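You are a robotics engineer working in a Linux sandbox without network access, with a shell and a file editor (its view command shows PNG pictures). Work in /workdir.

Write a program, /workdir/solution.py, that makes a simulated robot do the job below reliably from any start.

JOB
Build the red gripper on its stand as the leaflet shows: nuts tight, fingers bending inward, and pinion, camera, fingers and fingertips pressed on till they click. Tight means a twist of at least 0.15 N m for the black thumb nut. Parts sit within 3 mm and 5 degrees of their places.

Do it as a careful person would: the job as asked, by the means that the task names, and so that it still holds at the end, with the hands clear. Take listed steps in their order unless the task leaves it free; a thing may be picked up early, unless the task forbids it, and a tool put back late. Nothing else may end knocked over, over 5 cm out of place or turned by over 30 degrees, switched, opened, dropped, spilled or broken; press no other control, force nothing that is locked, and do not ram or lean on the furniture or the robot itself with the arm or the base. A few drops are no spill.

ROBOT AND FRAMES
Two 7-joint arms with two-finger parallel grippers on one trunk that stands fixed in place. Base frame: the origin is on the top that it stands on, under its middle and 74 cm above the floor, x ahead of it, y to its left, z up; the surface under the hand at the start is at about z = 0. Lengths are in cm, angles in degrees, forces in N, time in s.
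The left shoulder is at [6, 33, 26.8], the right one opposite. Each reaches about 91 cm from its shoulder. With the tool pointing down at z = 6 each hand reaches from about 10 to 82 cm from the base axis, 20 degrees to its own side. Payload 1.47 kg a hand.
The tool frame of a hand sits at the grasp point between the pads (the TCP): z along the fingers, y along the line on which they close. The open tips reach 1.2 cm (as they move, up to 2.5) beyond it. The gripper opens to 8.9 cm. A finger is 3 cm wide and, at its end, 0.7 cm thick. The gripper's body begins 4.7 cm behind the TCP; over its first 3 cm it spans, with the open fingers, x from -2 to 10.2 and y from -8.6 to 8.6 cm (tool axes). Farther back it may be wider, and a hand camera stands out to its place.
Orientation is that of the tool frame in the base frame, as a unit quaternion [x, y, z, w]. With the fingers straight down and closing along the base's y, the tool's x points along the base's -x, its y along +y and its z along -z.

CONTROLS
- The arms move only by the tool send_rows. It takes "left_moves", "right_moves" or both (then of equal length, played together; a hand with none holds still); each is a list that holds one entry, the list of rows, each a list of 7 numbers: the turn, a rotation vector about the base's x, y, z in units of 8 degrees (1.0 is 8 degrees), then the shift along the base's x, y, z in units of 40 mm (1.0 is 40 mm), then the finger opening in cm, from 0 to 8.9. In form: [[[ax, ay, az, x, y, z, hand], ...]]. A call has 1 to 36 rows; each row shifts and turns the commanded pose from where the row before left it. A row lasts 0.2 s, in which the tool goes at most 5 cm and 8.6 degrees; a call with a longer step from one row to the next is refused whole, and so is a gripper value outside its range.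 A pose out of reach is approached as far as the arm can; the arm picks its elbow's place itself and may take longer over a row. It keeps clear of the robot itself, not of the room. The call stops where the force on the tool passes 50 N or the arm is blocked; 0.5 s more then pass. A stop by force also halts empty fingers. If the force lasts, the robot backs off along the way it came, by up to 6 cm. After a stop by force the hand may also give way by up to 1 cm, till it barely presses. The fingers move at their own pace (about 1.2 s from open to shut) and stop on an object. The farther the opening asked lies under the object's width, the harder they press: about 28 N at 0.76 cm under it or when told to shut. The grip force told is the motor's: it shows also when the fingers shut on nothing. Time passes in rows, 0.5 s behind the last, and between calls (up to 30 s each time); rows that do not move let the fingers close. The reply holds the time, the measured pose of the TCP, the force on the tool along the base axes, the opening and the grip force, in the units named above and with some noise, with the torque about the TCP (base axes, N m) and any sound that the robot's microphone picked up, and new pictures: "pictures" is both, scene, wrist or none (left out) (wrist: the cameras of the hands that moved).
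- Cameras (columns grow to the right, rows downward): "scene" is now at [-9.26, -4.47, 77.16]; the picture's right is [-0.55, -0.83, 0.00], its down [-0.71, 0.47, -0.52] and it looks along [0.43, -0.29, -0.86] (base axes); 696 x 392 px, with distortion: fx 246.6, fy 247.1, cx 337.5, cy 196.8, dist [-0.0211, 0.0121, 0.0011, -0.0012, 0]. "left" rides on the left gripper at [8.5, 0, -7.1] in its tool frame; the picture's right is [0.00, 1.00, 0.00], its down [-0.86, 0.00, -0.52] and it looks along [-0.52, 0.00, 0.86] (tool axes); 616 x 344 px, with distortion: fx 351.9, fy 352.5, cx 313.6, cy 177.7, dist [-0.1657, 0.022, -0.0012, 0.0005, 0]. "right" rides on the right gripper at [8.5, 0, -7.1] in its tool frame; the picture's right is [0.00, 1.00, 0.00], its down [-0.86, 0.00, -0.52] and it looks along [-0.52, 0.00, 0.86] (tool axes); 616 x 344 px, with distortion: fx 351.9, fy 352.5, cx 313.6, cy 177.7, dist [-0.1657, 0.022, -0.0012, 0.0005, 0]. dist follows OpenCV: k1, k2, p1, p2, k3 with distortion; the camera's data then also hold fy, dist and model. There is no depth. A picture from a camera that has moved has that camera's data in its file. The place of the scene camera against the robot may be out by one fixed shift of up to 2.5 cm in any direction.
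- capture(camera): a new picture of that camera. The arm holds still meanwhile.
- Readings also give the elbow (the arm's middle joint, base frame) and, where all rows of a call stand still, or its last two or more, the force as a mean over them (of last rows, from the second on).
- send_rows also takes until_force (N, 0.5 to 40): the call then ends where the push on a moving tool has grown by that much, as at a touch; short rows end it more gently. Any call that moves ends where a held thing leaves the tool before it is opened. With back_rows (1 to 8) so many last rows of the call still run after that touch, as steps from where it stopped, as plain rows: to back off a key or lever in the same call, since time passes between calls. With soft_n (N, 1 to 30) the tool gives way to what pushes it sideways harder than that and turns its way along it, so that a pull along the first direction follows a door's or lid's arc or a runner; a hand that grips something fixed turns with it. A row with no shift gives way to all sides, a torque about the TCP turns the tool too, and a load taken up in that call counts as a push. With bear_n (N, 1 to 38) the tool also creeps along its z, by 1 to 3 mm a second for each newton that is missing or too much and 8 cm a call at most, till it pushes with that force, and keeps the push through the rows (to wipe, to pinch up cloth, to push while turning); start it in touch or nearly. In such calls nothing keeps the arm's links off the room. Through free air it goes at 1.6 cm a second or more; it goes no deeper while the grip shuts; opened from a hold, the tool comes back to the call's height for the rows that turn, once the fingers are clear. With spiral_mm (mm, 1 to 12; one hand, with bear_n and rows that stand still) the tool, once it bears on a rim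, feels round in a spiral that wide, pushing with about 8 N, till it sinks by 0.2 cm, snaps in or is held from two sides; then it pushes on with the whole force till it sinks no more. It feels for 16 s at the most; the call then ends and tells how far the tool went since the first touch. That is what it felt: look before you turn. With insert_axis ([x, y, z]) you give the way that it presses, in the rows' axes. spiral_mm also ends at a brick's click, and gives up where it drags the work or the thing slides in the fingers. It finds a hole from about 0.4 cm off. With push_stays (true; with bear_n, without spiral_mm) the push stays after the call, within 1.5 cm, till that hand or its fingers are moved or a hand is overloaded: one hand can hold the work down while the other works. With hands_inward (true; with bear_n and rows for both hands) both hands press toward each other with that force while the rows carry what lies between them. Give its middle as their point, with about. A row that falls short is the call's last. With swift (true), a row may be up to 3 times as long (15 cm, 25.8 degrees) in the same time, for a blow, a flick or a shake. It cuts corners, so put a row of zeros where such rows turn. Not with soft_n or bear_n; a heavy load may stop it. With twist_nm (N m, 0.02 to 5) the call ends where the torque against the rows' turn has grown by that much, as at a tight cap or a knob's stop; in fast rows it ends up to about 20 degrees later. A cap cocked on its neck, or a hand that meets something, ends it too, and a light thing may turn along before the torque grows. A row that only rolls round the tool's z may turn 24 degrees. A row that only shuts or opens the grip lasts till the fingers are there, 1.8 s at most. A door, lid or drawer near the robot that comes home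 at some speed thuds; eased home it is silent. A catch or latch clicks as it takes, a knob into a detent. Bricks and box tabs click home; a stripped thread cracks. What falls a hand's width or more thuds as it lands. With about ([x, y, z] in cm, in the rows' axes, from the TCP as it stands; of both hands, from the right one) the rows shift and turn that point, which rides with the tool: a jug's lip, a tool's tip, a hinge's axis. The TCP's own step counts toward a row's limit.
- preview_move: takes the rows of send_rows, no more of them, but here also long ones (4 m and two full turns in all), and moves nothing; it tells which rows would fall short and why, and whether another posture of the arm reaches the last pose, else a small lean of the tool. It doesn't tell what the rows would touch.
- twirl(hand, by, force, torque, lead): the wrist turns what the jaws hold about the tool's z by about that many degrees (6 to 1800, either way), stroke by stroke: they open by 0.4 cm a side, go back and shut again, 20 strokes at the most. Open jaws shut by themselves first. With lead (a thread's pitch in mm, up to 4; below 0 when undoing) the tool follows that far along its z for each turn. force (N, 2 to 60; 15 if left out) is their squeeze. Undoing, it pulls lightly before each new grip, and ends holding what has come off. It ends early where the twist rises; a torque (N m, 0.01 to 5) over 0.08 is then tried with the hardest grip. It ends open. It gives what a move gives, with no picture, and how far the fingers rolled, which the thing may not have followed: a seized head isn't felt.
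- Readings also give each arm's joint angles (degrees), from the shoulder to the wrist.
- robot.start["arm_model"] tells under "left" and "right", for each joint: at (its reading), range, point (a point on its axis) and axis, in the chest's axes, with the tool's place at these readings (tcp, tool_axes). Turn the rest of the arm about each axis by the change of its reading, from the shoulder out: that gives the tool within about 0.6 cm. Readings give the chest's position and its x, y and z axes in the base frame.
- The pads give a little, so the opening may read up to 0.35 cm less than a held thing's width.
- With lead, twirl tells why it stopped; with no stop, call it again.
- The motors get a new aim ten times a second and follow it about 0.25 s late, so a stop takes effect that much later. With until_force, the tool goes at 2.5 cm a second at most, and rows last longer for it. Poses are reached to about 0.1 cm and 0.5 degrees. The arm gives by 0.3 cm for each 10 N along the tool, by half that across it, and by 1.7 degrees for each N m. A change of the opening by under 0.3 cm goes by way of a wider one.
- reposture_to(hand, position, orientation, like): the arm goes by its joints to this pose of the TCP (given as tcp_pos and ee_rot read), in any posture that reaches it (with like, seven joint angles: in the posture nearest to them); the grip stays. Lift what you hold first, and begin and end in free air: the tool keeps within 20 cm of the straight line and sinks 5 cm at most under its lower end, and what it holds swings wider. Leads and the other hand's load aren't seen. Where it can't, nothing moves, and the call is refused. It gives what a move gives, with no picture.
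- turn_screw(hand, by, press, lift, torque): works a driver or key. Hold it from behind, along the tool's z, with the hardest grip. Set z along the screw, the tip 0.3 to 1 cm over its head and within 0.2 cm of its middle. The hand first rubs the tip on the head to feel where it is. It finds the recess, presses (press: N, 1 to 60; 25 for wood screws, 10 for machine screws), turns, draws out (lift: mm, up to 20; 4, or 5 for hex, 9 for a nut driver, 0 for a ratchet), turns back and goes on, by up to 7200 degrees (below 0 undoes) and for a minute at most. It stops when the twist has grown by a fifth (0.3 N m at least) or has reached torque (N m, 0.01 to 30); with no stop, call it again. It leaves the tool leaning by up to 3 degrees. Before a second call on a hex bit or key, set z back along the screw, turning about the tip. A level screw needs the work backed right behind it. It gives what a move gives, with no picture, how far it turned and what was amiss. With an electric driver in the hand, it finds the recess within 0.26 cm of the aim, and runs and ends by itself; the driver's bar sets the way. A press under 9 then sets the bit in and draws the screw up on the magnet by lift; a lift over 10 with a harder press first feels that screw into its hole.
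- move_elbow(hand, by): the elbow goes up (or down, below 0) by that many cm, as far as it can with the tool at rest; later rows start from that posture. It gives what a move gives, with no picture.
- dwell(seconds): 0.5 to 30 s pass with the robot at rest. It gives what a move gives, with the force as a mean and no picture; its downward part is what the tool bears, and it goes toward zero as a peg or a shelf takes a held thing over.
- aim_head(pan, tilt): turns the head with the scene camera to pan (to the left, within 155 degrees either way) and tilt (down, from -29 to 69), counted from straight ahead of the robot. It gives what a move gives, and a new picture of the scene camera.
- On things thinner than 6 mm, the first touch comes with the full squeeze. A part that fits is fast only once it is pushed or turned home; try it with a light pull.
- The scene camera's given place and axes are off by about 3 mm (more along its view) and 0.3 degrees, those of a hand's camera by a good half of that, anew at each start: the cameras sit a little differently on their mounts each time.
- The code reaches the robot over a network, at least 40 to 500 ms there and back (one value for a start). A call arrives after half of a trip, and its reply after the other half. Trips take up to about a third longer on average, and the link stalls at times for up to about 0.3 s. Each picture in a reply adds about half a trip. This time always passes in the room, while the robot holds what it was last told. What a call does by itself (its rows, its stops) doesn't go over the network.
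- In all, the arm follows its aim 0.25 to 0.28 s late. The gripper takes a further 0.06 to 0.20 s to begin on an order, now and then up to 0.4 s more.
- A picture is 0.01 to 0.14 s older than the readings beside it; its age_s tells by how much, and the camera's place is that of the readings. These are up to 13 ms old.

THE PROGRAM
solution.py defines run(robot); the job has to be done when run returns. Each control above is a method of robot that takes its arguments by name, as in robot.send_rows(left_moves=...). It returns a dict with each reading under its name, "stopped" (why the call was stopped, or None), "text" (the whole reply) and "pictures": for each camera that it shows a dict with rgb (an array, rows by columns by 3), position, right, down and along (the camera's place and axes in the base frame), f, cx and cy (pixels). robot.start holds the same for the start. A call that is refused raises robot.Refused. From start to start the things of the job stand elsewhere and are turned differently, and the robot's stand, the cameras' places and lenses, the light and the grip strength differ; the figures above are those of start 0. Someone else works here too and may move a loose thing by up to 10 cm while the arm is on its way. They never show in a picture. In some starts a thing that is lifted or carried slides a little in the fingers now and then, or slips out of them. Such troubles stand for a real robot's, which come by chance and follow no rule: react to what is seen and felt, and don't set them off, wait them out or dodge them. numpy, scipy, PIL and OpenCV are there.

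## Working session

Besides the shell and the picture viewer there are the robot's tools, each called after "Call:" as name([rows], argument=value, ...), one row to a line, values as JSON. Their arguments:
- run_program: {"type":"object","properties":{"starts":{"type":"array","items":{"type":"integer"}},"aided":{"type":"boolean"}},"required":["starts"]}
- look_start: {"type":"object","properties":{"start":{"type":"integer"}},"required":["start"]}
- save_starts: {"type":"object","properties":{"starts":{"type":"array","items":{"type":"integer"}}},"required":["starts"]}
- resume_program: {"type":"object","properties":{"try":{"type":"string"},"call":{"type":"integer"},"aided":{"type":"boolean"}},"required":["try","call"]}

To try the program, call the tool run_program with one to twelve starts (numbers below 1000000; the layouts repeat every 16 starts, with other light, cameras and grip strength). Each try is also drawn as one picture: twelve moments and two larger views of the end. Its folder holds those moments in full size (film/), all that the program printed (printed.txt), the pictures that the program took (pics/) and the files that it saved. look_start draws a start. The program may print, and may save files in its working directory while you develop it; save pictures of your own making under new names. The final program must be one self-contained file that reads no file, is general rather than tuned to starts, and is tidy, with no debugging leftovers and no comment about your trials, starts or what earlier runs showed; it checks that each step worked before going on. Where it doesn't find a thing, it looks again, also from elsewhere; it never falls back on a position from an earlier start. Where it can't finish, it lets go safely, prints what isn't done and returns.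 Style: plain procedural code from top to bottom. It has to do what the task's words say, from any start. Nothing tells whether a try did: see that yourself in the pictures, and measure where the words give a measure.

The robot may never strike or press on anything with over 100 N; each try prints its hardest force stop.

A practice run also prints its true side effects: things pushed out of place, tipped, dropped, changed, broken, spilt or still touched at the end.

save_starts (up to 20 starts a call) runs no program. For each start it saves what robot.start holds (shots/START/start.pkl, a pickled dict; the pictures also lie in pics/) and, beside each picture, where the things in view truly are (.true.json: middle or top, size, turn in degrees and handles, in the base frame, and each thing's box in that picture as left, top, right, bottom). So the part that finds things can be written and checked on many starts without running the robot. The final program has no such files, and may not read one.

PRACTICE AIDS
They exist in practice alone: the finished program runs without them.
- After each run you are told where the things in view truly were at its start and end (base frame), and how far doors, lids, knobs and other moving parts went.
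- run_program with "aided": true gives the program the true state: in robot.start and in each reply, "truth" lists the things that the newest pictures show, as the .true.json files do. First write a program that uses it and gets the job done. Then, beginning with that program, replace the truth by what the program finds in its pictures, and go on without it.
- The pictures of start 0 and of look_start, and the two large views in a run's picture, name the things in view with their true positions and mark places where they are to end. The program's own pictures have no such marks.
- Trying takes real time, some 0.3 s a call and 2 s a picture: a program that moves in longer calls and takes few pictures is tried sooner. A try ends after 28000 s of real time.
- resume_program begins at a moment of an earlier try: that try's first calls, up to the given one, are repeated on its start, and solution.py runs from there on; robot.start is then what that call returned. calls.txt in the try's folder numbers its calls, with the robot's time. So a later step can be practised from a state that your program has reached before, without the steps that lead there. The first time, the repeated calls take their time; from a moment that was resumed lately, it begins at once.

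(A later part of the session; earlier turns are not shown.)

```bash
cd /workdir && cat src/40_kin.py src/45_move.py src/47_travel.py
```

```text
# ---------------------------------------------------------------- the robot's body and the room for it

SHOULDERS = {"left": np.array([6.0, 33.0]), "right": np.array([6.0, -33.0])}
OTHER = {"left": "right", "right": "left"}
DOWN = np.diag([-1.0, 1.0, -1.0, 1.0])
MOUNT = nudge((8.5, 0, -7.1), (0, -31.07, 0)) @ frame(yaw=90)
WIDE = 8.9
# Ways to hold the arm, with their costs: elbow up; elbow to a side; wrist turned over, which reaches near the shoulder.
STYLES = [((0, 5, 0, 120, 0, 55, 180), 0), ((30, -15, -45, 160, -40, 35, 205), 4), ((20, -5, -35, 160, 150, -25, 0), 6),
          ((-30, -15, 45, 160, 40, 35, 155), 7), ((-20, -5, 35, 160, -150, -25, 0), 9)]


def tip_reach(opening):
    """How far the fingertips stand out beyond the TCP; the fingers swing on 5.5 cm links."""
    return np.sqrt(5.5 ** 2 - (opening / 2 - 0.9) ** 2) - 2.98


def finger_solids(opening):
    y, tip = opening / 2, tip_reach(opening)
    return [faces(prism(side * outline, z0, z1)) for side in (1, -1) for outline, z0, z1 in (
        (rectangle(-1.6, 1.6, y, y + 0.7), tip - 4.1, tip), (rectangle(-0.9, 0.9, y, y + 1.25), tip - 4.1, tip - 0.9),
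        (rectangle(-1.6, 1.6, y, y + 2.5), -7, tip - 3.7))]


def hand_balls(opening):
    """The hand as balls (x, y, z, radius) in the tool frame."""
    y, tip = opening / 2, tip_reach(opening)
    elbow = np.array([np.interp(opening, [0, 2, 5, WIDE], [4.4, 5.3, 6.5, 7.8]),
                      np.interp(opening, [0, 2, 5, WIDE], [-4.1, -4.4, -5.0, -6.7])])
    half = [(x, y + 0.32, tip - up, 0.32) for x in (-1.25, -0.62, 0, 0.62, 1.25) for up in (0.32, 0.9, 1.6, 2.4, 3.2)]
    half += [(x, y + 0.6, tip - up, 0.6) for x in (-0.35, 0.35) for up in (1.5, 2.3, 3.1)]
    half += [(x, y + 1.0, tip - 4.4, 0.85) for x in (-0.75, 0.75)]
    half += [(0, *(elbow + share * ([y + 1.1, tip - 4.4] - elbow)), 0.95) for share in (0, 0.3, 0.6)]
    half += [(x, side, -6.0, 1.45) for x in (-0.9, 0.6, 2.2) for side in (0, 2, 4)]
    half += [(0.2, 1.8, z, 3.8) for z in (-8.5, -11.5, -14.5)]
    half = np.array(half)
    boom = [(9.4, 0, -8.3, 2.2), (7, 0, -10, 1.2), (5, 0, -11.2, 1.2), (-4.2, 0, -9, 2), (-4.2, 0, -11, 2)]
    return np.vstack([half, half * [1, -1, 1, 1], boom])


def trunk_solids():
    solids = [prism(circle(4.95, corners=16), 0, 5.7), prism(circle(2.8, corners=12), 5.7, 10),
              box(-8, 7.45, -2.75, 2.75, 9.5, 10.9), prism(circle(3.45, -8, 0, 12), 7, 10.9),
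              prism(circle(1.8, -0.3, 0, 12), 10, 45, circle(1.9, -8.9, 0, 12)),
              prism(circle(2, -8.9, 0, 8), 45, 70, circle(4, -13, 0, 8)), box(-22, 0, -10, 10, 68, 95)]
    for x, y in SHOULDERS.values():
        solids += [prism(circle(6.5, x, y, 16), 0, 1.2), prism(circle(4.9, x, y, 16), 0, 30),
                   box(x - 10, x, y - 3, y + 3, 0, 7)]
    return solids


def obstacle(solid, pose=np.eye(4)):
    corners = carry(pose, solid.reshape(-1, 3))
    return dict(planes=faces(corners), low=corners.min(0), high=corners.max(0))


def forward(w, hand, angles):
    """For rows of joint angles: the tool's poses, and a point on each joint's axis with that axis."""
    model = w.arm_model[hand]
    turns = np.radians(np.atleast_2d(angles) - model["at"])
    turned, shift = np.tile(np.eye(3), (len(turns), 1, 1)), np.tile(w.chest, (len(turns), 1))
    points, axes = [], []
    for point, axis, turn in zip(np.array(model["point"]), np.array(model["axis"]), turns.T):
        cross = np.cross(np.eye(3), axis / norm(axis))
        points.append(turned @ point + shift)
        axes.append(turned @ axis)
        turned = turned @ (np.eye(3) + np.sin(turn)[:, None, None] * cross
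                           + (1 - np.cos(turn))[:, None, None] * (cross @ cross))
        shift = points[-1] - turned @ point
    poses = np.tile(np.eye(4), (len(turns), 1, 1))
    poses[:, :3, :3] = turned @ np.array(model["tool_axes"]).T
    poses[:, :3, 3] = turned @ model["tcp"] + shift
    return poses, np.stack(points, 1), np.stack(axes, 1)


def postures(w, hand, poses, style=STYLES[0][0], seed=None):
    """Joint angles for these tool poses, and how far each set keeps off the limits (below 0: out of reach)."""
    poses = np.array(poses).reshape(-1, 4, 4)
    side = 1 if hand == "right" else -1
    if seed is None:
        out = poses[:, :2, 3] - 20 * poses[:, :2, 2] - SHOULDERS[hand]
        bearing = np.degrees(np.arctan2(out[:, 1], out[:, 0]))
        yaw = np.degrees(np.arctan2(-poses[:, 0, 1], poses[:, 1, 1]))
        angles = np.tile(np.array(style, float), (len(poses), 1))
        angles[:, 0] += side * bearing
        angles[:, 6] += side * (bearing - yaw)
    else:
        angles = np.array(seed, float) + np.zeros((len(poses), 7))
    error = np.ones((len(poses), 6))
    for _ in range(30):
        live = np.flatnonzero(norm(error) > 0.02)
        if not len(live):
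            break
        now, points, axes = forward(w, hand, angles[live])
        turn = Rotation.from_matrix(poses[live, :3, :3] @ now[:, :3, :3].transpose(0, 2, 1)).as_rotvec()
        error[live] = np.c_[poses[live, :3, 3] - now[:, :3, 3], 20 * turn]
        slopes = np.concatenate([np.cross(axes, now[:, None, :3, 3] - points), 20 * axes], 2)
        slopes[:, 2] = 0
        step = np.degrees(slopes @ np.linalg.solve(slopes.transpose(0, 2, 1) @ slopes + np.eye(6), error[live, :, None]))
        angles[live] += step[..., 0] / np.maximum(1, np.abs(step).max(1) / 25)
    if seed is None:
        angles[:, [0, 6]] = wrap(angles[:, [0, 6]])
    limits = np.array(w.arm_model[hand]["range"], float)
    limits[1, 0], limits[3, 0] = -80, 20
    spare = np.minimum(angles - limits[:, 0], limits[:, 1] - angles).min(1)
    return angles, np.where(norm(error) < 0.1, spare, -99.0)


def arm_balls(w, hand, angles):
    poses, points, axes = forward(w, hand, angles)
    shoulder, elbow, wrist, flange = points[:, 1], points[:, 3], points[:, 5], points[:, 6]
    crook = wrist - axes[:, 4] * ((wrist - elbow) * axes[:, 4]).sum(1, keepdims=True)
    balls = [(shoulder + share * (elbow - shoulder), 9.0) for share in (0.4, 0.7, 1)]
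    balls += [(crook + share * (wrist - crook), 7.5) for share in (0, 0.25, 0.5, 0.75, 1)]
    balls += [(flange - back * poses[:, :3, 2], 5.0) for back in (3, 7, 11)]
    return poses, np.stack([np.c_[centre, np.full(len(centre), radius)] for centre, radius in balls], 1)


def gaps(balls, obstacles, cap=4.0):
    """For each row of balls, the least distance to the obstacles."""
    flat = balls.reshape(-1, 4)
    least = np.full(len(flat), cap)
    low, high = flat[:, :3] - flat[:, 3:] - cap, flat[:, :3] + flat[:, 3:] + cap
    lowest, highest = low.min(0), high.max(0)
    for thing in obstacles:
        if (lowest < thing["high"]).all() and (highest > thing["low"]).all():
            near = np.flatnonzero(((low < thing["high"]) & (high > thing["low"])).all(1))
            outside = norm(np.maximum(0, np.maximum(thing["low"] - flat[near, :3], flat[near, :3] - thing["high"])))
            distance = np.maximum(depth_in([thing["planes"]], flat[near, :3]), np.where(outside > 0, outside, -9))
            least[near] = np.minimum(least[near], distance - flat[near, 3])
    return least.reshape(balls.shape[:-1]).min(-1)


def placed_balls(poses, balls):
    centres = np.einsum("nij,bj->nbi", poses[:, :3, :3], balls[:, :3]) + poses[:, None, :3, 3]
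    return np.concatenate([centres, np.broadcast_to(balls[:, 3:], centres.shape[:2] + (1,))], 2)


def resting(w, hand):
    """The angles at which this arm waits while the other works."""
    return w.rest.get(hand, w.read[hand + "_joint angles"])


def room_for_arm(w, hand, angles, obstacles):
    """The least distance from the arm's links to the obstacles and the other arm, and from the hand to its upper arm."""
    poses, balls = arm_balls(w, hand, angles)
    other = arm_balls(w, OTHER[hand], resting(w, OTHER[hand]))[1][0]
    between = norm(balls[:, :, None, :3] - other[:, :3]) - balls[:, :, None, 3] - other[:, 3]
    body, shoulder = placed_balls(poses, hand_balls(3)[hand_balls(3)[:, 3] > 1.9]), np.array([*SHOULDERS[hand], 26.8])
    upper, offsets = balls[:, 2:3, :3] - shoulder, body[..., :3] - shoulder
    along = np.clip((offsets * upper).sum(2) / (upper * upper).sum(2), 0, 1)
    folded = (norm(offsets - along[..., None] * upper) - body[..., 3]).min(1) - 7.8 - 2.5 * (np.atleast_2d(angles)[:, 2] > 15)
    return np.min([gaps(balls[:, 1:], obstacles), between.min((1, 2)), folded], axis=0)


def column_room(balls):
    """For each row of balls, the least distance to the zones round the arms' columns that the robot keeps its hands out of."""
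    heights, radii = balls[..., 2], balls[..., 3]
    zones = [((0, 0), 0, np.where(radii > 0.7, 7.6, 6.3)), ((1.8, 0), 5, np.where(radii > 1.9, 6.4, 6.95))]
    return np.min([np.hypot(norm(balls[..., :2] - shoulder - shift), heights - np.clip(heights, bottom, 28)) - radii - reach
                   for shoulder, (shift, bottom, reach) in product(SHOULDERS.values(), zones)], axis=(0, -1))


def room_for_hand(w, hand, poses, balls, obstacles):
    """The least distance from these balls of the hand to the obstacles, the other arm, the columns and the bench."""
    placed = placed_balls(np.array(poses).reshape(-1, 4, 4), balls)
    pose, links = arm_balls(w, OTHER[hand], resting(w, OTHER[hand]))
    least, big = np.minimum(gaps(placed, obstacles), column_room(placed)), placed[:, balls[:, 3] > 0.9]
    for ball in np.vstack([links[0], np.r_[carry(pose[0], [2, 0, -7]), 11.0]]):
        least = np.minimum(least, (norm(big[..., :3] - ball[:3]) - big[..., 3] - ball[3]).min(1))
    return np.minimum(least, (big[..., 2] - big[..., 3]).min(1))
# ---------------------------------------------------------------- moving and looking

def order(w, name, **arguments):
    reply = getattr(w.robot, name)(**arguments)
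    w.read.update(reply)
    w.heard += "".join(line for line in reply["text"].splitlines() if line.startswith("heard"))
    return reply


def offset_of(w, hand):
    """How far the tool's place as its camera tells it lies from its reading."""
    return np.median(w.offsets[hand], axis=0)


def tool(w, hand):
    pose = np.eye(4)
    pose[:3, :3] = Rotation.from_quat(w.read[hand + "_ee_rot"]).as_matrix()
    pose[:3, 3] = w.read[hand + "_tcp_pos"] + offset_of(w, hand)
    return pose


def joints(w, hand):
    return np.array(w.read[hand + "_joint angles"], float)


def opening_of(w, hand):
    return w.read[hand + "_gripper_width"]


def raised(pose, height):
    return frame(z=height) @ pose


def between(start, end, share):
    pose = nudge(turn=share * turn_between(start, end)) @ start
    pose[:3, 3] = start[:3, 3] + share * (end[:3, 3] - start[:3, 3])
    return pose


def play(w, hand, poses, **options):
    """Sends one row for each of these poses of the tool, and keeps track of the pose that the robot then aims at."""
    legs = list(zip([w.aim[hand], *poses], poses))
    rows = np.array([[*turn_between(a, b) / 8, *(b[:3, 3] - a[:3, 3]) / 4, w.grip[hand]] for a, b in legs])
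    reply = order(w, "send_rows", **{hand + "_moves": [rows.tolist()]}, **options)
    w.aim[hand] = tool(w, hand) if reply["stopped"] or "out of reach" in reply["text"] or "bear_n" in options else poses[-1]
    if "row's line" in (reply["stopped"] or ""):
        passed = [between(a, b, share) for a, b in legs for share in np.linspace(0, 1, 12)]
        w.aim[hand] = min(passed, key=lambda pose: norm(pose[:3, 3] - tool(w, hand)[:3, 3]))
    return reply


def eased(length, pace):
    """Shares of a way, for rows that go at most pace cm each and that ease in and out."""
    count = int(np.clip(np.ceil(length / pace * 1.6), 2, 30))
    return (1 - np.cos(np.linspace(0, np.pi, count + 1)[1:])) / 2


def glide(w, hand, goal, pace=2.0, **options):
    start = w.aim[hand]
    length = max(norm(goal[:3, 3] - start[:3, 3]), norm(turn_between(start, goal)) / 2.5)
    return play(w, hand, [between(start, goal, share) for share in eased(length, pace)], **options)


def set_grip(w, hand, opening):
    w.grip[hand] = float(np.clip(opening, 0, WIDE))
    return play(w, hand, [w.aim[hand]])


def jump(w, hand, pose, angles):
    """One move by the joints; False if the robot refuses it or stops short."""
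    try:
        reply = order(w, "reposture_to", hand=hand, position=list(map(float, pose[:3, 3] - offset_of(w, hand))),
                      orientation=list(map(float, Rotation.from_matrix(pose[:3, :3]).as_quat())),
                      like=list(map(float, angles)))
    except w.robot.Refused:
        return False
    w.aim[hand] = tool(w, hand) if reply["stopped"] else pose
    return not reply["stopped"]


def look(w, hand):
    view = make_view(order(w, "capture", camera=hand)["pictures"][hand], w.correction[hand])
    view.update(hand=hand, tool=view["told"] @ inverse(MOUNT),
                blockers=[(finger_solids(opening_of(w, hand)), inverse(MOUNT @ w.correction[hand]))])
    w.offsets[hand].append(view["tool"][:3, 3] - w.read[hand + "_tcp_pos"])
    return view


def overview(w, picture):
    """A picture of the head's camera, with the arms that stand in its way as balls."""
    arms = [[*arm_balls(w, hand, joints(w, hand))[1][0], [*carry(tool(w, hand), [2, 0, -7]), 11], [*SHOULDERS[hand], 27, 9]]
            for hand in OTHER]
    return dict(make_view(picture, np.eye(4)), arms=np.vstack(arms))
# ---------------------------------------------------------------- finding a way for the arm

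def surroundings(w, skip=None):
    return w.fixed + w.clutter + [part for thing in w.things if thing is not skip for part in thing["obstacles"]]


def load_balls(w, hand):
    """The hand at its present opening, with what it holds."""
    balls = hand_balls(opening_of(w, hand))
    if w.held and w.held["hand"] == hand:
        inside = SHAPES[w.held["kind"]]["points"][::6]
        balls = np.vstack([balls, np.c_[carry(w.held["in_hand"], inside), np.full(len(inside), 0.3)]])
    return balls


def room_at(w, hand, angles, balls, obstacles):
    poses = forward(w, hand, angles)[0]
    return np.minimum(room_for_arm(w, hand, angles, obstacles), room_for_hand(w, hand, poses, balls, obstacles))


def room_on_leg(w, hand, start, end, balls, obstacles):
    """The least room, up to 2 cm, while the joints turn straight from one posture to the other; tight ends don't count."""
    angles = np.linspace(start, end, 3 + int(np.abs(end - start).max() / 2.5))
    room = room_at(w, hand, angles, balls, obstacles)
    places = forward(w, hand, angles)[0][:, :3, 3]
    needed = np.minimum(room[0] + 0.1 * norm(places - places[0]), room[-1] + 0.1 * norm(places - places[-1]))
    return room[room < needed - 0.4].min(initial=2.0) if places[:, 2].min() > places[[0, -1], 2].min() - 4 else 0.0


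def way_points(w, hand, start, end):
    """Postures with the tool upright: above the start and the end, and at other bearings, with either's wrist roll."""
    ends, places, rolls = forward(w, hand, [start, end])[0], [], []
    for pose in ends:
        out = pose[:2, 3] - 20 * pose[:2, 2] - SHOULDERS[hand]
        places += [(*(SHOULDERS[hand] + out * min(max(norm(out), 27), radius) / norm(out)), max(height, pose[2, 3]))
                   for height, radius in ((16, 70), (23, 70), (32, 64), (22, 48), (23, 35), (36, 33), (28, 21), (58, 27))]
    for bearing, (height, radius) in product(range(-120, 121, 40), ((22, 46), (36, 33), (28, 21), (16, 25))):
        places.append((frame(*SHOULDERS[hand], height, bearing) @ frame(radius))[:3, 3])
    angles, spare = postures(w, hand, [frame(*place, 180) @ DOWN for place in places])
    angles = angles[(spare > -50) & (angles[:, 3] > 20) & (angles[:, 3] < 178)]
    rolls = [np.clip(wrap(given[6] + given[4] * (abs(given[4]) > 60)), -170, 170) for given in (start, end)]
    return np.array([[*posture[:6], roll] for posture in angles for roll in rolls])


def leg_name(start, end):
    return tuple(np.round(np.r_[start, end] / 4))


def find_way(w, hand, end, verdicts):
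    """Postures to pass through on the way to the end posture, or None; verdicts holds the room known of single legs."""
    start, balls, obstacles = joints(w, hand), load_balls(w, hand), surroundings(w)

    def room(a, b):
        if leg_name(a, b) not in verdicts:
            verdicts[leg_name(a, b)] = room_on_leg(w, hand, a, b, balls, obstacles)
        return verdicts[leg_name(a, b)]

    if room(start, end) == 2:
        return [end]
    nodes = way_points(w, hand, start, end)
    nodes = np.vstack([start, end, nodes[room_at(w, hand, nodes, balls, obstacles) > 1.5]])
    lengths, narrow = 40 + np.abs((nodes[:, None] - nodes) * [1, 1, 1, 1, 0.7, 0.7, 0.4]).max(2), set()
    for _ in range(400):
        before, way = dijkstra(lengths, indices=0, return_predecessors=True)[1], [1]
        if before[1] < 0:
            break
        while way[0]:
            way.insert(0, before[way[0]])
        leg = next((leg for leg in zip(way, way[1:]) if leg not in narrow and room(*nodes[list(leg)]) < 2), None)
        if leg is None:
            return list(nodes[way[1:]])
        narrow.add(leg)
        lengths[leg] = lengths[leg] + 200 if room(*nodes[list(leg)]) > 1 else 0
    return None


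def follow_leg(w, hand, start, end, pose, limit):
    """Turns the joints straight to the end posture, in pieces whose arcs stay within limit of their chords."""
    places = forward(w, hand, np.linspace(start, end, 9))[0][:, :3, 3]
    arc = norm(places - np.linspace(places[0], places[-1], 9)).max()
    if arc < limit and np.abs(end - start)[:6].max() < 100:
        if jump(w, hand, forward(w, hand, end)[0][0] if pose is None else pose, end):
            return True
        if w.read["stopped"] or arc < 3 or limit < 5:
            return False
        limit = 4.5
    middle = (start + end) / 2
    return follow_leg(w, hand, start, middle, None, limit) and follow_leg(w, hand, middle, end, pose, limit)


def step_out(w, hand):
    """A short straight move to where the arm has more room; False if there is none."""
    shifts = [frame(yaw=yaw)[:3, :3] @ [out, 0, up] for yaw in range(0, 360, 45) for out, up in ((0, 4), (3, 3), (5, 0.5))]
    paths = np.array([[nudge(share * shift) @ w.aim[hand] for share in (0, 0.25, 0.5, 0.75, 1)] for shift in shifts])
    angles, spare = postures(w, hand, paths, seed=joints(w, hand))
    room = room_at(w, hand, angles, load_balls(w, hand), surroundings(w)).reshape(-1, 5)
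    gain = np.where((spare.reshape(-1, 5)[:, 1:].min(1) > 1) & (room.min(1) > room[:, 0] - 0.2), room[:, -1] - room[:, 0], -9)
    return gain.max() > -0.2 and not glide(w, hand, paths[gain.argmax(), -1])["stopped"]


def travel(w, hand, pose, angles):
    """Takes the tool through free air to this pose, with the arm at these angles; tries other ways where one is refused."""
    verdicts, w.read["stopped"] = {}, None
    for attempt in range(6):
        way = find_way(w, hand, angles, verdicts)
        if way is None or attempt == 3:
            log("  no way", hand, joints(w, hand), angles, attempt)
            cramped = room_at(w, hand, joints(w, hand)[None], load_balls(w, hand), surroundings(w))[0] < 1.8
            if not ((cramped or way) and attempt < 4 and step_out(w, hand)):
                break
            continue
        for start, end in zip([joints(w, hand)] + way, way):
            if not follow_leg(w, hand, start, end, pose if end is way[-1] else None, 8 if w.held else 14):
                verdicts[leg_name(start, end)] = verdicts[leg_name(joints(w, hand), end)] = 0.0
                break
        else:
            return True
        if w.read["stopped"]:
            return False
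    w.shunned.append((hand, angles))
    return False


def park(w, hand):
    """Takes the arm as far from the middle of the bench as the room allows."""
    side = 1 if hand == "left" else -1
    poses = np.array([frame(*SHOULDERS[hand], height, side * bearing) @ frame(radius, 0, 0, 180) @ DOWN
                      for bearing in range(-60, 101, 10) for height, radius in ((36, 31), (36, 46), (56, 27), (56, 38))])
    angles, spare = postures(w, hand, poses)
    free = np.flatnonzero((spare > 3) & (room_at(w, hand, angles, hand_balls(WIDE), w.fixed) > 3.5))
    centres = np.concatenate([arm_balls(w, hand, angles)[1][:, 2:, :3], poses[:, None, :3, 3]], 1)
    merit = sum(norm(centres - probe).min(1) for probe in ([32, side * 15, 22], [12, 0, 45])) - 0.1 * poses[:, 2, 3]
    parked = any(travel(w, hand, poses[k], angles[k]) for k in sorted(free, key=lambda k: -merit[k])[:24:2])
    w.rest[hand] = joints(w, hand)
    return parked


def use_arm(w, hand):
    """Gets the other arm out of the way."""
    if w.busy != hand:
        park(w, OTHER[hand])
    w.busy = hand
```

```bash
cd /workdir && cat src/55_find.py
```

```text
# ---------------------------------------------------------------- telling things from the bench

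SCALE = 8


def shadow_of(solid, eye):
    """The outline on the bench that a solid covers as seen from the eye."""
    corners = solid.reshape(-1, 3)
    return eye[:2] + (corners[:, :2] - eye[:2]) * (eye[2] / np.maximum(eye[2] - corners[:, 2:], 0.3))


def paint(mask, low, scale, outlines):
    for outline in outlines:
        cv2.fillConvexPoly(mask, cv2.convexHull(np.int32((outline - low) * scale * 8)), 1, shift=3)
    return mask


def grown(mask, size):
    return cv2.dilate(np.uint8(mask), cv2.getStructuringElement(cv2.MORPH_ELLIPSE, (2 * size + 1, 2 * size + 1))) > 0


def smoothed(values, weight, size):
    """The local weighted mean, which falls back on the overall mean where there is little weight."""
    shrink = lambda a: cv2.GaussianBlur(cv2.resize(a, None, fx=0.25, fy=0.25, interpolation=cv2.INTER_AREA), (0, 0), size / 4)
    weight = np.float32(weight)
    total, mean = values * weight[..., None], np.average(values, axis=(0, 1), weights=weight + 1e-9)
    wide = (cv2.blur(shrink(total), (25, 25)) + 1e-3 * mean) / (cv2.blur(shrink(weight), (25, 25)) + 1e-3)[..., None]
    return cv2.resize((shrink(total) + 0.03 * wide) / (shrink(weight) + 0.03)[..., None], values.shape[1::-1])


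def open_bench(w, view, points):
    """Which of these points on the bench the view shows well enough, with nothing of the robot or the room before them."""
    eye, local = view["pose"][:3, 3], carry(inverse(view["pose"]), points)
    seen = (local[:, 2] > 0.5 * norm(local)) & on_bench(w, points, 1.2)
    for planes, pose in view["blockers"]:
        back = inverse(pose)
        seen[seen] = ~hidden(planes, carry(back, local[seen]), back[:3, 3], 0.22)
    seen[seen] = ~hidden([thing["planes"] for thing in w.fixed if thing["low"][2] < 40], points[seen], eye, 0.35)
    rays = (points - eye) / norm(points - eye)[:, None]
    for ball in view.get("arms", ()):
        seen &= (norm(np.cross(ball[:3] - eye, rays)) > ball[3]) | (rays @ (ball[:3] - eye) < 0)
    return seen


def morph(mask, how, size):
    return cv2.morphologyEx(np.uint8(mask), how, np.ones((size, size), np.uint8)) > 0


def tints_of(light, blue, green):
    """The colours that these shades have, when given against the bench's own."""
    grey = (blue > -0.5) & (blue < 0.2) & (np.abs(green + 0.03) < 0.18)
    return {"red": (blue < -0.55) & (green < 0.2 * blue), "green": (green > 0.14) & (blue > -1.5 * green),
            "yellow": (blue < -0.55) & (green > -0.08 * blue) & (green < -0.6 * blue),
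            "purple": (green < -0.15) & (blue > -0.1), "grey": grey, "dark": grey & (light < -0.2)}


def lay_flat(w, view, scale=SCALE, spread=1.25):
    """The view as a map of the bench: each spot's shades against the bench's own, what stands out and what is seen."""
    eye, (height, width) = view["pose"][:3, 3], view["rgb"].shape[:2]
    radius = max(spread * eye[2], 28)
    rim = on_level(view, [(u * width, v * height) for u in (0, 0.5, 1) for v in (0, 0.5, 1)], 0)[:, :2]
    low, high = np.maximum(rim.min(0), eye[:2] - radius), np.minimum(rim.max(0), eye[:2] + radius)
    x, y = np.meshgrid(*[np.arange(a, max(b, a + 8), 1 / scale) for a, b in zip(low, high)])
    points = np.dstack([x, y, 0 * x])
    spots, coarse = project(view, points), points[::3, ::3]
    seen = open_bench(w, view, coarse.reshape(-1, 3)).reshape(coarse.shape[:2]).repeat(3, 0).repeat(3, 1)[:len(x), :x.shape[1]]
    seen &= in_picture(view, spots, 1) & (norm(points[..., :2] - eye[:2]) < radius)
    built = [thing for thing in w.things if thing.get("built")]
    drift = stand_drift(w, view) if built else np.eye(4)
    covers = [outline for thing in built for outline in outlines_of(thing["kind"], drift @ thing["pose"], eye)]
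    seen &= ~grown(paint(np.zeros(seen.shape, np.uint8), low, scale, covers), int(0.25 * scale))

    view["light"] = shades(view["rgb"], 0.45)[..., 0].copy()
    shade = sample(shades(view["rgb"], 0.8), spots)
    plain = seen & (np.abs(shade - w.bench_shade[view.get("hand")]) < [0.55, 0.09, 0.045]).all(-1)
    for size, limits in ((4, [0.25, 0.09, 0.045]), (1.5, [0.16, 0.07, 0.04]), (1, 9)):
        ground = smoothed(shade, ~grown(~plain, 1), size * scale)
        plain = seen & (np.abs(shade - ground) < limits).all(-1)
    shade -= ground
    light, blue, green = sample(view["light"], spots) - ground[..., 0], shade[..., 1], shade[..., 2]
    hue = np.hypot(blue / np.where(blue > 0, 0.2, 0.115), green / 0.1)
    hue *= hue > 0.3 * cv2.dilate(hue, np.ones((5, 5), np.uint8))
    odd = seen & (np.hypot(light / np.where(light > 0, 0.22, 0.5), hue) > 1)

    across = carry(inverse(w.bench), points)[..., 1]
    pale = odd & (blue < -0.65) & (green > 0.1) & (light > -0.2)
    band = np.abs(across - w.stripe) < 2
    stripe = np.median(shade[band & pale], axis=0) if (band & pale).sum() > 12 * scale ** 2 else np.array([0.1, -1.1, 0.3])
    share = np.clip(shade @ stripe / (stripe @ stripe), 0, 1.12)
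    painted = band & odd & (np.abs(shade - share[..., None] * stripe) < [0.27, 0.12, 0.08]).all(-1)
    painted &= grown(painted & (share > 0.6), 2)
    odd &= ~painted
    odd &= ~morph(grown(painted, 1), cv2.MORPH_OPEN, 7) | morph(odd, cv2.MORPH_OPEN, 3)
    odd = morph(morph(odd, cv2.MORPH_CLOSE, 3), cv2.MORPH_OPEN, 3)
    return dict(view=view, low=low, scale=scale, points=points, seen=seen, bare=seen & ~odd & ~painted, odd=odd,
                painted=painted & ~odd, tints=tints_of(light, blue, green), pale=across[pale],
                blockers=[(SHAPES[thing["kind"]]["planes"], drift @ thing["pose"]) for thing in built])


def stand_drift(w, view):
    """The small shift between the stand's known place and where this view shows it."""
    if clear_sight(w, view, carry(w.stand["pose"], STAND["solids"][0][1])).sum() < 2:
        return np.eye(4)
    pose, support = fit_standing([view], STAND, w.stand["pose"], built_blockers(w, w.stand), (0.2, 0.2, 0.2), (4, 2, 1.5))
    return pose @ inverse(w.stand["pose"]) if support > 0.4 else np.eye(4)


def on_map(flat, layer, points):
    spots = (points[..., :2] - flat["low"]) * flat["scale"]
    inside = ((spots >= 0) & (spots < flat["seen"].shape[::-1])).all(-1)
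    return inside & (sample(np.uint8(layer) * 255, spots) > 127)


def learn_bench(w, views):
    """The bench's colour in each hand's camera, and where its painted line runs, so that neither is taken for a thing."""
    for hand in OTHER:
        pictures = [view["rgb"] for view in views if view["hand"] == hand] + [w.robot.start["pictures"][hand]["rgb"]]
        shade = np.vstack([shades(rgb, 1.5)[::4, ::4].reshape(-1, 3) for rgb in pictures])
        w.bench_shade[hand] = np.median(shade[shade[:, 1] >= np.percentile(shade[:, 1], 75)], axis=0)
    across = np.concatenate([lay_flat(w, view, 3)["pale"] for view in views])
    counts, edges = np.histogram(across, np.arange(w.bounds[0, 1], w.bounds[1, 1], 0.25))
    w.stripe = edges[np.convolve(counts, np.ones(7), "same").argmax()] + 0.125


def covered_map(w, layers):
    """A map in the bench's frame: 1 where something covers the bench, -1 where a picture shows it bare, else 0."""
    x, y = np.meshgrid(np.arange(-170, 170, 0.5), np.arange(w.bounds[0, 1], w.bounds[1, 1] + 12, 0.5))
    points, covered = carry(w.bench, np.dstack([x, y, 0 * x])), np.zeros(x.shape, np.float32)
    for flats in layers:
        covered[np.any([on_map(flat, flat["odd"], points) for flat in flats], axis=0)] = 1
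        covered[np.any([on_map(flat, flat["bare"] | flat["painted"], points) for flat in flats], axis=0)] = -1
    return points, covered


def covered_rectangles(w, points, covered, length, depth, yaws, count):
    """The poses of the rectangles of this size that fit the covered patches best, with the share that is covered."""
    grid = np.dstack([*np.mgrid[-26:26.1:0.5, -26:26.1:0.5][::-1], np.zeros((105, 105))])
    scores = []
    for yaw in yaws:
        outside = (np.abs(carry(frame(yaw=-yaw), grid)[..., :2]) - [length / 2, depth / 2]).max(-1)
        total = lambda layer, mask: cv2.filter2D(np.float32(layer), -1, np.float32(mask), borderType=cv2.BORDER_CONSTANT)
        scores.append((total(np.minimum(covered, 3 * covered), outside < 0)
                       + total(covered < 0, (outside > 0) & (outside < 2))) / (outside < 0).sum())
    score, turn = np.max(scores, axis=0), np.argmax(scores, axis=0)
    for _ in range(count):
        best = np.unravel_index(score.argmax(), score.shape)
        yield frame(*points[best], yaw_of(w.bench) + yaws[turn[best]]), score[best]
        score[norm(points - points[best]) < 0.8 * length] = -9


def find_leaflets(w, views):
    flats = [lay_flat(w, view, 4, 1.6) for view in views]
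    points, covered = covered_map(w, [[lay_flat(w, view, 2, 2.2) for view in w.overviews], flats])
    for pose, share in covered_rectangles(w, points, covered, 42.6, 18.6, np.arange(-30, 31, 1.5), 3):
        if share > 0.5:
            pose = fit_standing(views, LEAFLET, pose @ frame(y=-9.3), spread=(1, 1, 2), reaches=(9, 6, 4))[0]
            w.fixed.append(obstacle(LEAFLET["solids"][0], pose))


def find_stand(w, views):
    """The pose of the gripper's stand, or None."""
    points, covered = covered_map(w, [[lay_flat(w, view, 4, 1.4) for view in views]])
    best, most = None, 0.55
    for pose, share in covered_rectangles(w, points, covered, 17.2, 11.3, np.arange(-90, 90, 3.0), 4):
        corners = carry(pose, STAND["solids"][0][1])
        nearest = sorted(views, key=lambda view: (-clear_sight(w, view, corners).sum(), norm(view["pose"][:3, 3] - pose[:3, 3])))
        for view, turn in [(view, turn) for view in nearest[:2] for turn in (0, 180)]:
            found, support = fit_standing([view], STAND, pose @ frame(yaw=turn), reaches=(8, 6, 4, 3, 2, 1.5))
            if share > 0.3 and support > most:
                best, most = found, support
    return best


def weight_centre(kind):
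    return np.r_[SHAPES[kind]["corners"][:, :2].mean(0), SHAPES[kind]["points"][:, 2].mean()]


def resting_poses(kind):
    """The ways in which a part can lie on the bench, upright first."""
    corners, middle, poses = SHAPES[kind]["corners"], weight_centre(kind), [np.eye(4)]
    for plane in faces(corners):
        down, base = plane[:3], corners[np.abs(corners @ plane[:3] + plane[3]) < 0.02]
        pose = np.eye(4)
        pose[:3, :3] = Rotation.align_vectors([[0, 0, -1]], [down])[0].as_matrix()
        pose[2, 3] = -plane[3]
        outline = cv2.convexHull(np.float32(carry(pose, base)[:, :2]))
        steady = cv2.pointPolygonTest(outline, tuple(map(float, carry(pose, middle)[:2])), True) > (-0.1 if kind in ROUND else 0.1)
        alike = [-known[2, :3] for known in poses]
        if kind in TWO_WAY:
            alike += [known * [-1, -1, 1] for known in alike]
        if kind in REVERSIBLE:
            alike += [-known for known in alike]
        if steady and all(abs(down[2] - known[2]) > 0.08 if kind in ROUND else down @ known < 0.97 for known in alike):
            poses.append(pose)
    return poses


RESTS = {kind: resting_poses(kind) for kind in TINTS}


def outlines_of(kind, pose, eye):
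    return [shadow_of(carry(pose, solid), eye) for solid in SHAPES[kind]["solids"]]


def middle_of(kind, pose):
    corners = SHAPES[kind]["corners"]
    return carry(pose, (corners.min(0) + corners.max(0)) / 2)


def sure_outlines(kind, pose, eye):
    """The outlines that are sure to stand out; a sleeve's sides mirror the bench."""
    if kind == "sleeve" and abs(pose[2, 2]) > 0.99:
        return [shadow_of(max(carry(pose, SHAPES[kind]["solids"][0]), key=lambda end: end[0, 2]), eye)]
    return outlines_of(kind, pose, eye)


def likeness(patch, kind, pose):
    """How well the part's outline at this pose agrees with the patch of the map."""
    sure, whole = (paint(np.zeros(patch["blob"].shape, np.uint8), patch["low"], SCALE, outlines(kind, pose, patch["eye"])) > 0
                   for outlines in (sure_outlines, outlines_of))
    shown = sure & ~patch["unseen"]
    if shown.sum() < max(0.4 * sure.sum(), 10):
        return 0.0
    spill = (patch["blob"] & grown(whole, 7) & ~grown(whole, 2)).sum()
    return patch[kind][shown].sum() / (shown.sum() + 1.5 * spill) * (shown.sum() / sure.sum()) ** 0.5


def placings(patch, kind, rest):
    """The few poses of a part, resting in this way, that cover the patch best."""
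    upright = rest[2, 2] > 0.99
    yaws = [0] if kind in ROUND and abs(rest[2, 2]) > 0.99 else range(0, 180 if upright and kind in TWO_WAY else 360, 10)
    spot, found = np.argwhere(patch["blob"]).mean(0)[::-1] / SCALE + patch["low"], []
    for yaw in yaws:
        pose = frame(yaw=yaw) @ rest
        middle = middle_of(kind, pose)
        shrink = 1 - middle[2] / patch["eye"][2]
        pose = frame(*(patch["eye"][:2] + (spot - patch["eye"][:2]) * shrink - middle[:2])) @ pose
        outlines = sure_outlines(kind, pose, patch["eye"])
        shrink = 1 - (2 * middle[2] if kind == "sleeve" else middle[2]) / patch["eye"][2]
        low, high = np.vstack(outlines).min(0) - 0.8, np.vstack(outlines).max(0) + 0.8
        size = np.int32((high - low) * SCALE)[::-1]
        if (size > patch["blob"].shape).any():
            return []
        mask = paint(np.zeros(size, np.uint8), low, SCALE, outlines)
        fringe = np.float32(grown(mask, 5) & ~grown(mask, 1))
        score = (cv2.matchTemplate(patch[kind], np.float32(mask), cv2.TM_CCORR)
                 - 0.5 * cv2.matchTemplate(np.float32(patch["blob"]), fringe, cv2.TM_CCORR)) / mask.sum()
        best, at = cv2.minMaxLoc(score)[1::2]
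        found.append((best, frame(*((patch["low"] + np.array(at) / SCALE - low) * shrink)) @ pose))
    peaks = []
    for (before, _), (score, pose), (after, _) in zip(found[-1:] + found, found, found[1:] + found[:1]):
        if score >= max(before, after):
            middle = middle_of(kind, pose)[:2]
            peaks.append((score, frame(*middle, 0, 5 * (after - before) / (2 * score - before - after + 1e-6)) @ frame(*-middle) @ pose))
    peaks.sort(key=lambda pair: -pair[0])
    return [pose for score, pose in peaks[:4] if score > max(0.3, peaks[0][0] - 0.15)]


def markings(flat, kind, pose, trust=1.0):
    """Above 0 where the picture shows the marks that set this part apart from others of its size, below 0 where not.

    Glare can spoil the marks; trust tells how much it counts that they are missing."""
    view, eye = flat["view"], flat["view"]["pose"][:3, 3]
    light = lambda points: sample(view["light"], project(view, carry(pose, points)))
    tinted = lambda tint, points: on_map(flat, flat["tints"][tint], shadow_of(carry(pose, points), eye)).mean()
    if pose[2, 2] < 0.99:
        return 0.0
    steps = [(np.median(light(first)) - np.median(light(second)), low, high) for first, second, low, high in CONTRASTS.get(kind, ())]
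    if kind == "sleeve" and tinted("grey", ring(0.5, 2.19)) < 0.5:
        return -0.7
    if steps:
        misses = sum(min(0.6, 4 * max(0, low - step, step - high)) for step, low, high in steps)
        return 0.2 * (kind == "camera") - trust * misses
    if kind == "pinion":
        teeth = np.abs(np.fft.rfft(light(loop(circle(0.96, corners=96), 0.86))))[16:25].max() / 48
        return np.clip(3 * teeth - 0.1, -0.1 * trust, 0.25)
    if kind == "driver":
        fins = np.abs(np.fft.rfft(light(np.linspace([0, -1.6, 3.16], [0, 1.6, 3.16], 48))))[7:10].max() / 24
        sides = max(tinted("green", np.linspace([x, -1.4, 1.2], [x, 1.4, 1.2], 9)) for x in (-0.58, 0.58))
        top = tinted("green", np.linspace([0, -1.4, 3.16], [0, 1.4, 3.16], 9))
        return np.clip(3 * fins + 0.7 * sides - 0.2, -0.2 * trust, 0.25) - trust * top
    if kind == "servo":
        return -0.3 * trust * (tinted("dark", loop(rectangle(-1.5, 0, -0.7, 0.7), 3.36)) < 1)
    return 0.0


def favour(w, kind):
    """The benefit of the doubt for a kind of part that a whole search has failed to find."""
    return 0.2 * (kind == w.favoured)


def name_blob(w, flat, blob):
    """The part that explains this blob best, or None."""
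    rows, columns = np.nonzero(blob)
    area, margin = len(rows) / SCALE ** 2, int((2.5 + 0.35 * np.sqrt(len(rows)) / SCALE) * SCALE)
    corner = np.array([columns.min(), rows.min()]) - margin
    cut = lambda layer: np.pad(layer, margin)[rows.min():rows.max() + 2 * margin, columns.min():columns.max() + 2 * margin]
    patch = dict(blob=cut(blob), unseen=~cut(flat["bare"] | flat["odd"]), low=flat["low"] + corner / SCALE, eye=flat["view"]["pose"][:3, 3])
    sharpness = flat["view"]["focal"][0] / norm(flat["points"][blob].mean(0) - patch["eye"])
    best, scores, reaches = None, {}, (max(0.3 * sharpness, 3), max(0.15 * sharpness, 2), 1.5, 1.5)
    for kind in TINTS:
        tinted = np.any([flat["tints"][tint] for tint in TINTS[kind]], axis=0)
        size = np.sort(np.ptp(SHAPES[kind]["corners"], axis=0))
        if tinted[blob].mean() < 0.25 or not 0.2 * size[0] * size[1] < area < 7 * size[1] * size[2] + 6:
            continue
        patch[kind] = np.float32(cut(np.where(flat["odd"], np.where(blob & tinted, 1, 0.1), 0)
                                     + flat["bare"] * (-0.3 if kind in ("sleeve", "driver") else -1)))
        for rest in RESTS[kind] if kind in w.tipped else RESTS[kind][:1]:
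            for pose in placings(patch, kind, rest):
                if likeness(patch, kind, pose) < 0.3:
                    continue
                pose, support = fit_standing([flat["view"]], SHAPES[kind], pose, flat["blockers"], reaches=reaches)
                score = (0.5 * likeness(patch, kind, pose) + support + markings(flat, kind, pose) + favour(w, kind)
                         - 0.08 * (rest[2, 2] < 0.99))
                scores[kind] = max(score, scores.get(kind, 0))
                if best is None or score > best["score"]:
                    best = dict(kind=kind, pose=pose, scores=scores, score=score, support=support, sharpness=sharpness)
    return best


def cover_of(flat, kind, pose):
    """The spots of the map that a part at this pose covers."""
    outlines = outlines_of(kind, pose, flat["view"]["pose"][:3, 3])
    return paint(np.zeros(flat["odd"].shape, np.uint8), flat["low"], flat["scale"], outlines) > 0


def parts_in(w, flat):
    """The parts that this map shows."""
    found, left = [], flat["odd"].copy()
    for _ in range(3):
        count, labels = cv2.connectedComponents(np.uint8(grown(left, 2) | flat["painted"] & grown(left, 7)))
        for label in range(1, count):
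            blob = (labels == label) & left
            part = name_blob(w, flat, blob) if blob.sum() > 0.7 * SCALE ** 2 else None
            if part and part["score"] > 0.85 and part["support"] > 0.4:
                left &= ~grown(cover_of(flat, part["kind"], part["pose"]), 4)
                found.append(part)
            else:
                left &= ~blob
        left = morph(left, cv2.MORPH_OPEN, 5)
    return found


# ---------------------------------------------------------------- keeping track of what is where

GRID = np.dstack([*np.mgrid[-80:110:0.5, -120:120:0.5], np.zeros((380, 480))])


def add_thing(w, thing):
    thing["obstacles"] = [obstacle(solid, thing["pose"]) for solid in SHAPES[thing["kind"]]["solids"]]
    w.things = [other for other in w.things if other is not thing] + [thing]
    return thing


def forget(w, thing):
    w.things = [other for other in w.things if other is not thing]


def among(thing, things):
    return any(thing is other for other in things)


def loose_things(w):
    return [thing for thing in w.things if not thing.get("built")]


def built_things(w):
    return [thing for thing in w.things if thing.get("built")]


def note_clutter(w, flat):
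    """Marks on the ground map where the bench is bare (-1) and where something unnamed stands (1)."""
    named = np.any([cover_of(flat, thing["kind"], thing["pose"]) for thing in w.things], axis=0)
    strange = morph(flat["odd"] & ~grown(named, 5), cv2.MORPH_OPEN, 5)
    count, labels = cv2.connectedComponents(np.uint8(on_map(flat, strange, GRID)))
    for label in range(1, count):
        blob = labels == label
        w.ground[blob & (w.ground == 0) if (w.ground[blob] > 0).any() else blob] = 1
    w.ground[on_map(flat, (flat["bare"] | flat["painted"]) & ~grown(strange, 1) | named, GRID)] = -1
    count, labels, stats = cv2.connectedComponentsWithStats(np.uint8(w.ground > 0))[:3]
    w.clutter = []
    for label in np.flatnonzero(stats[1:, cv2.CC_STAT_AREA] > 2) + 1:
        middle, size, yaw = cv2.minAreaRect(np.float32(GRID[labels == label][:, :2]))
        length, width = np.array(size) / 2 + 0.4
        w.clutter.append(obstacle(box(-length, length, -width, width, 0, min(10, 2.4 * min(length, width))), frame(*middle, 0, yaw)))


def follow(w, flat, thing):
    """The known part as this view shows it, fitted from its known pose."""
    view, kind = flat["view"], thing["kind"]
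    sharpness = view["focal"][0] / norm(thing["pose"][:3, 3] - view["pose"][:3, 3])
    blockers = flat["blockers"] + [(SHAPES[other["kind"]]["planes"], other["pose"]) for other in w.things if other is not thing
                                   and not other.get("built") and norm(other["pose"][:3, 3] - thing["pose"][:3, 3]) < 10]
    pose, support = max((fit_standing([view], SHAPES[kind], thing["pose"], blockers, (1, 1, 10), (reach * sharpness, 4, 3, 2, 1.5))
                         for reach in (0.25, 0.5)), key=lambda pair: pair[1])
    trust = 0.12 if kind == "sleeve" else 0.3 if kind == "servo" or thing["sharpness"] > 11 else 1
    score = 0.35 + support + markings(flat, kind, pose, trust) + favour(w, kind)
    return dict(kind=kind, pose=pose, support=support, score=score, scores={kind: score}, sharpness=sharpness)


def merit_of(part):
    """How much a sighting counts against others in the same place: more for a big part and for a close view."""
    return part["score"] + 0.025 * min(part["sharpness"], 20) + 0.035 * np.ptp(SHAPES[part["kind"]]["corners"], axis=0).max()


def apart(first, second):
    return norm((middle_of(first["kind"], first["pose"]) - middle_of(second["kind"], second["pose"]))[:2])


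def lies_in(first, second):
    """Whether a good share of the first part would be inside the second."""
    points = carry(first["pose"], SHAPES[first["kind"]]["points"]) * [1, 1, 0.3] + [0, 0, 0.2]
    return (depth_in(SHAPES[second["kind"]]["planes"], carry(inverse(second["pose"]), points)) < 0).mean() > 0.2


def enter(w, part, fresh):
    """Adds a sighting to the list of loose things, unless a better one claims its place; fresh are those of the same view."""
    part["score"] -= 0.1 * sum(thing["kind"] == part["kind"] and apart(thing, part) < 1.5
                               and abs(tilt_of(thing["pose"]) - tilt_of(part["pose"])) < 20 for thing in w.refuted)
    part["merit"] = merit_of(part)
    rivals = [thing for thing in loose_things(w) if apart(thing, part) < 1.4
              or apart(thing, part) < 12 and (lies_in(part, thing) or lies_in(thing, part))]
    stale = lambda thing: part["sharpness"] > 14 and thing["kind"] == part["kind"] and not among(thing, fresh)
    if part["score"] > 0.8 and all(stale(thing) or part["merit"] > thing["merit"] for thing in rivals):
        for thing in rivals:
            forget(w, thing)
        add_thing(w, part)


def notice(w, view):
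    """Brings the list of loose things up to date with this view; returns the parts that it shows."""
    flat, found = lay_flat(w, view), []
    for thing in loose_things(w):
        cover = cover_of(flat, thing["kind"], thing["pose"])
        sight = clear_sight(w, view, carry(thing["pose"], SHAPES[thing["kind"]]["corners"])).mean()
        if thing.get("perched") or not cover.any() or sight < (0.45 if thing["kind"] in PLATES else 0.6):
            continue
        part = follow(w, flat, thing) if norm(thing["pose"][:3, 3] - view["pose"][:3, 3]) < 32 else None
        bare = flat["odd"][cover].mean() < 0.15 and (flat["bare"] | flat["painted"])[cover].mean() > 0.6
        if bare and not (part and part["support"] > 0.45):
            forget(w, thing)
            w.hints.append((thing["kind"], thing["pose"][:3, 3]))
        elif part:
            thing["merit"] = min(thing["merit"], merit_of(part) + 0.2)
            if part["sharpness"] > 14:
                found.append(part)
    found += parts_in(w, flat)
    for part in found:
        enter(w, part, found)
    note_clutter(w, flat)
    return [part for part in found if among(part, w.things)]
```

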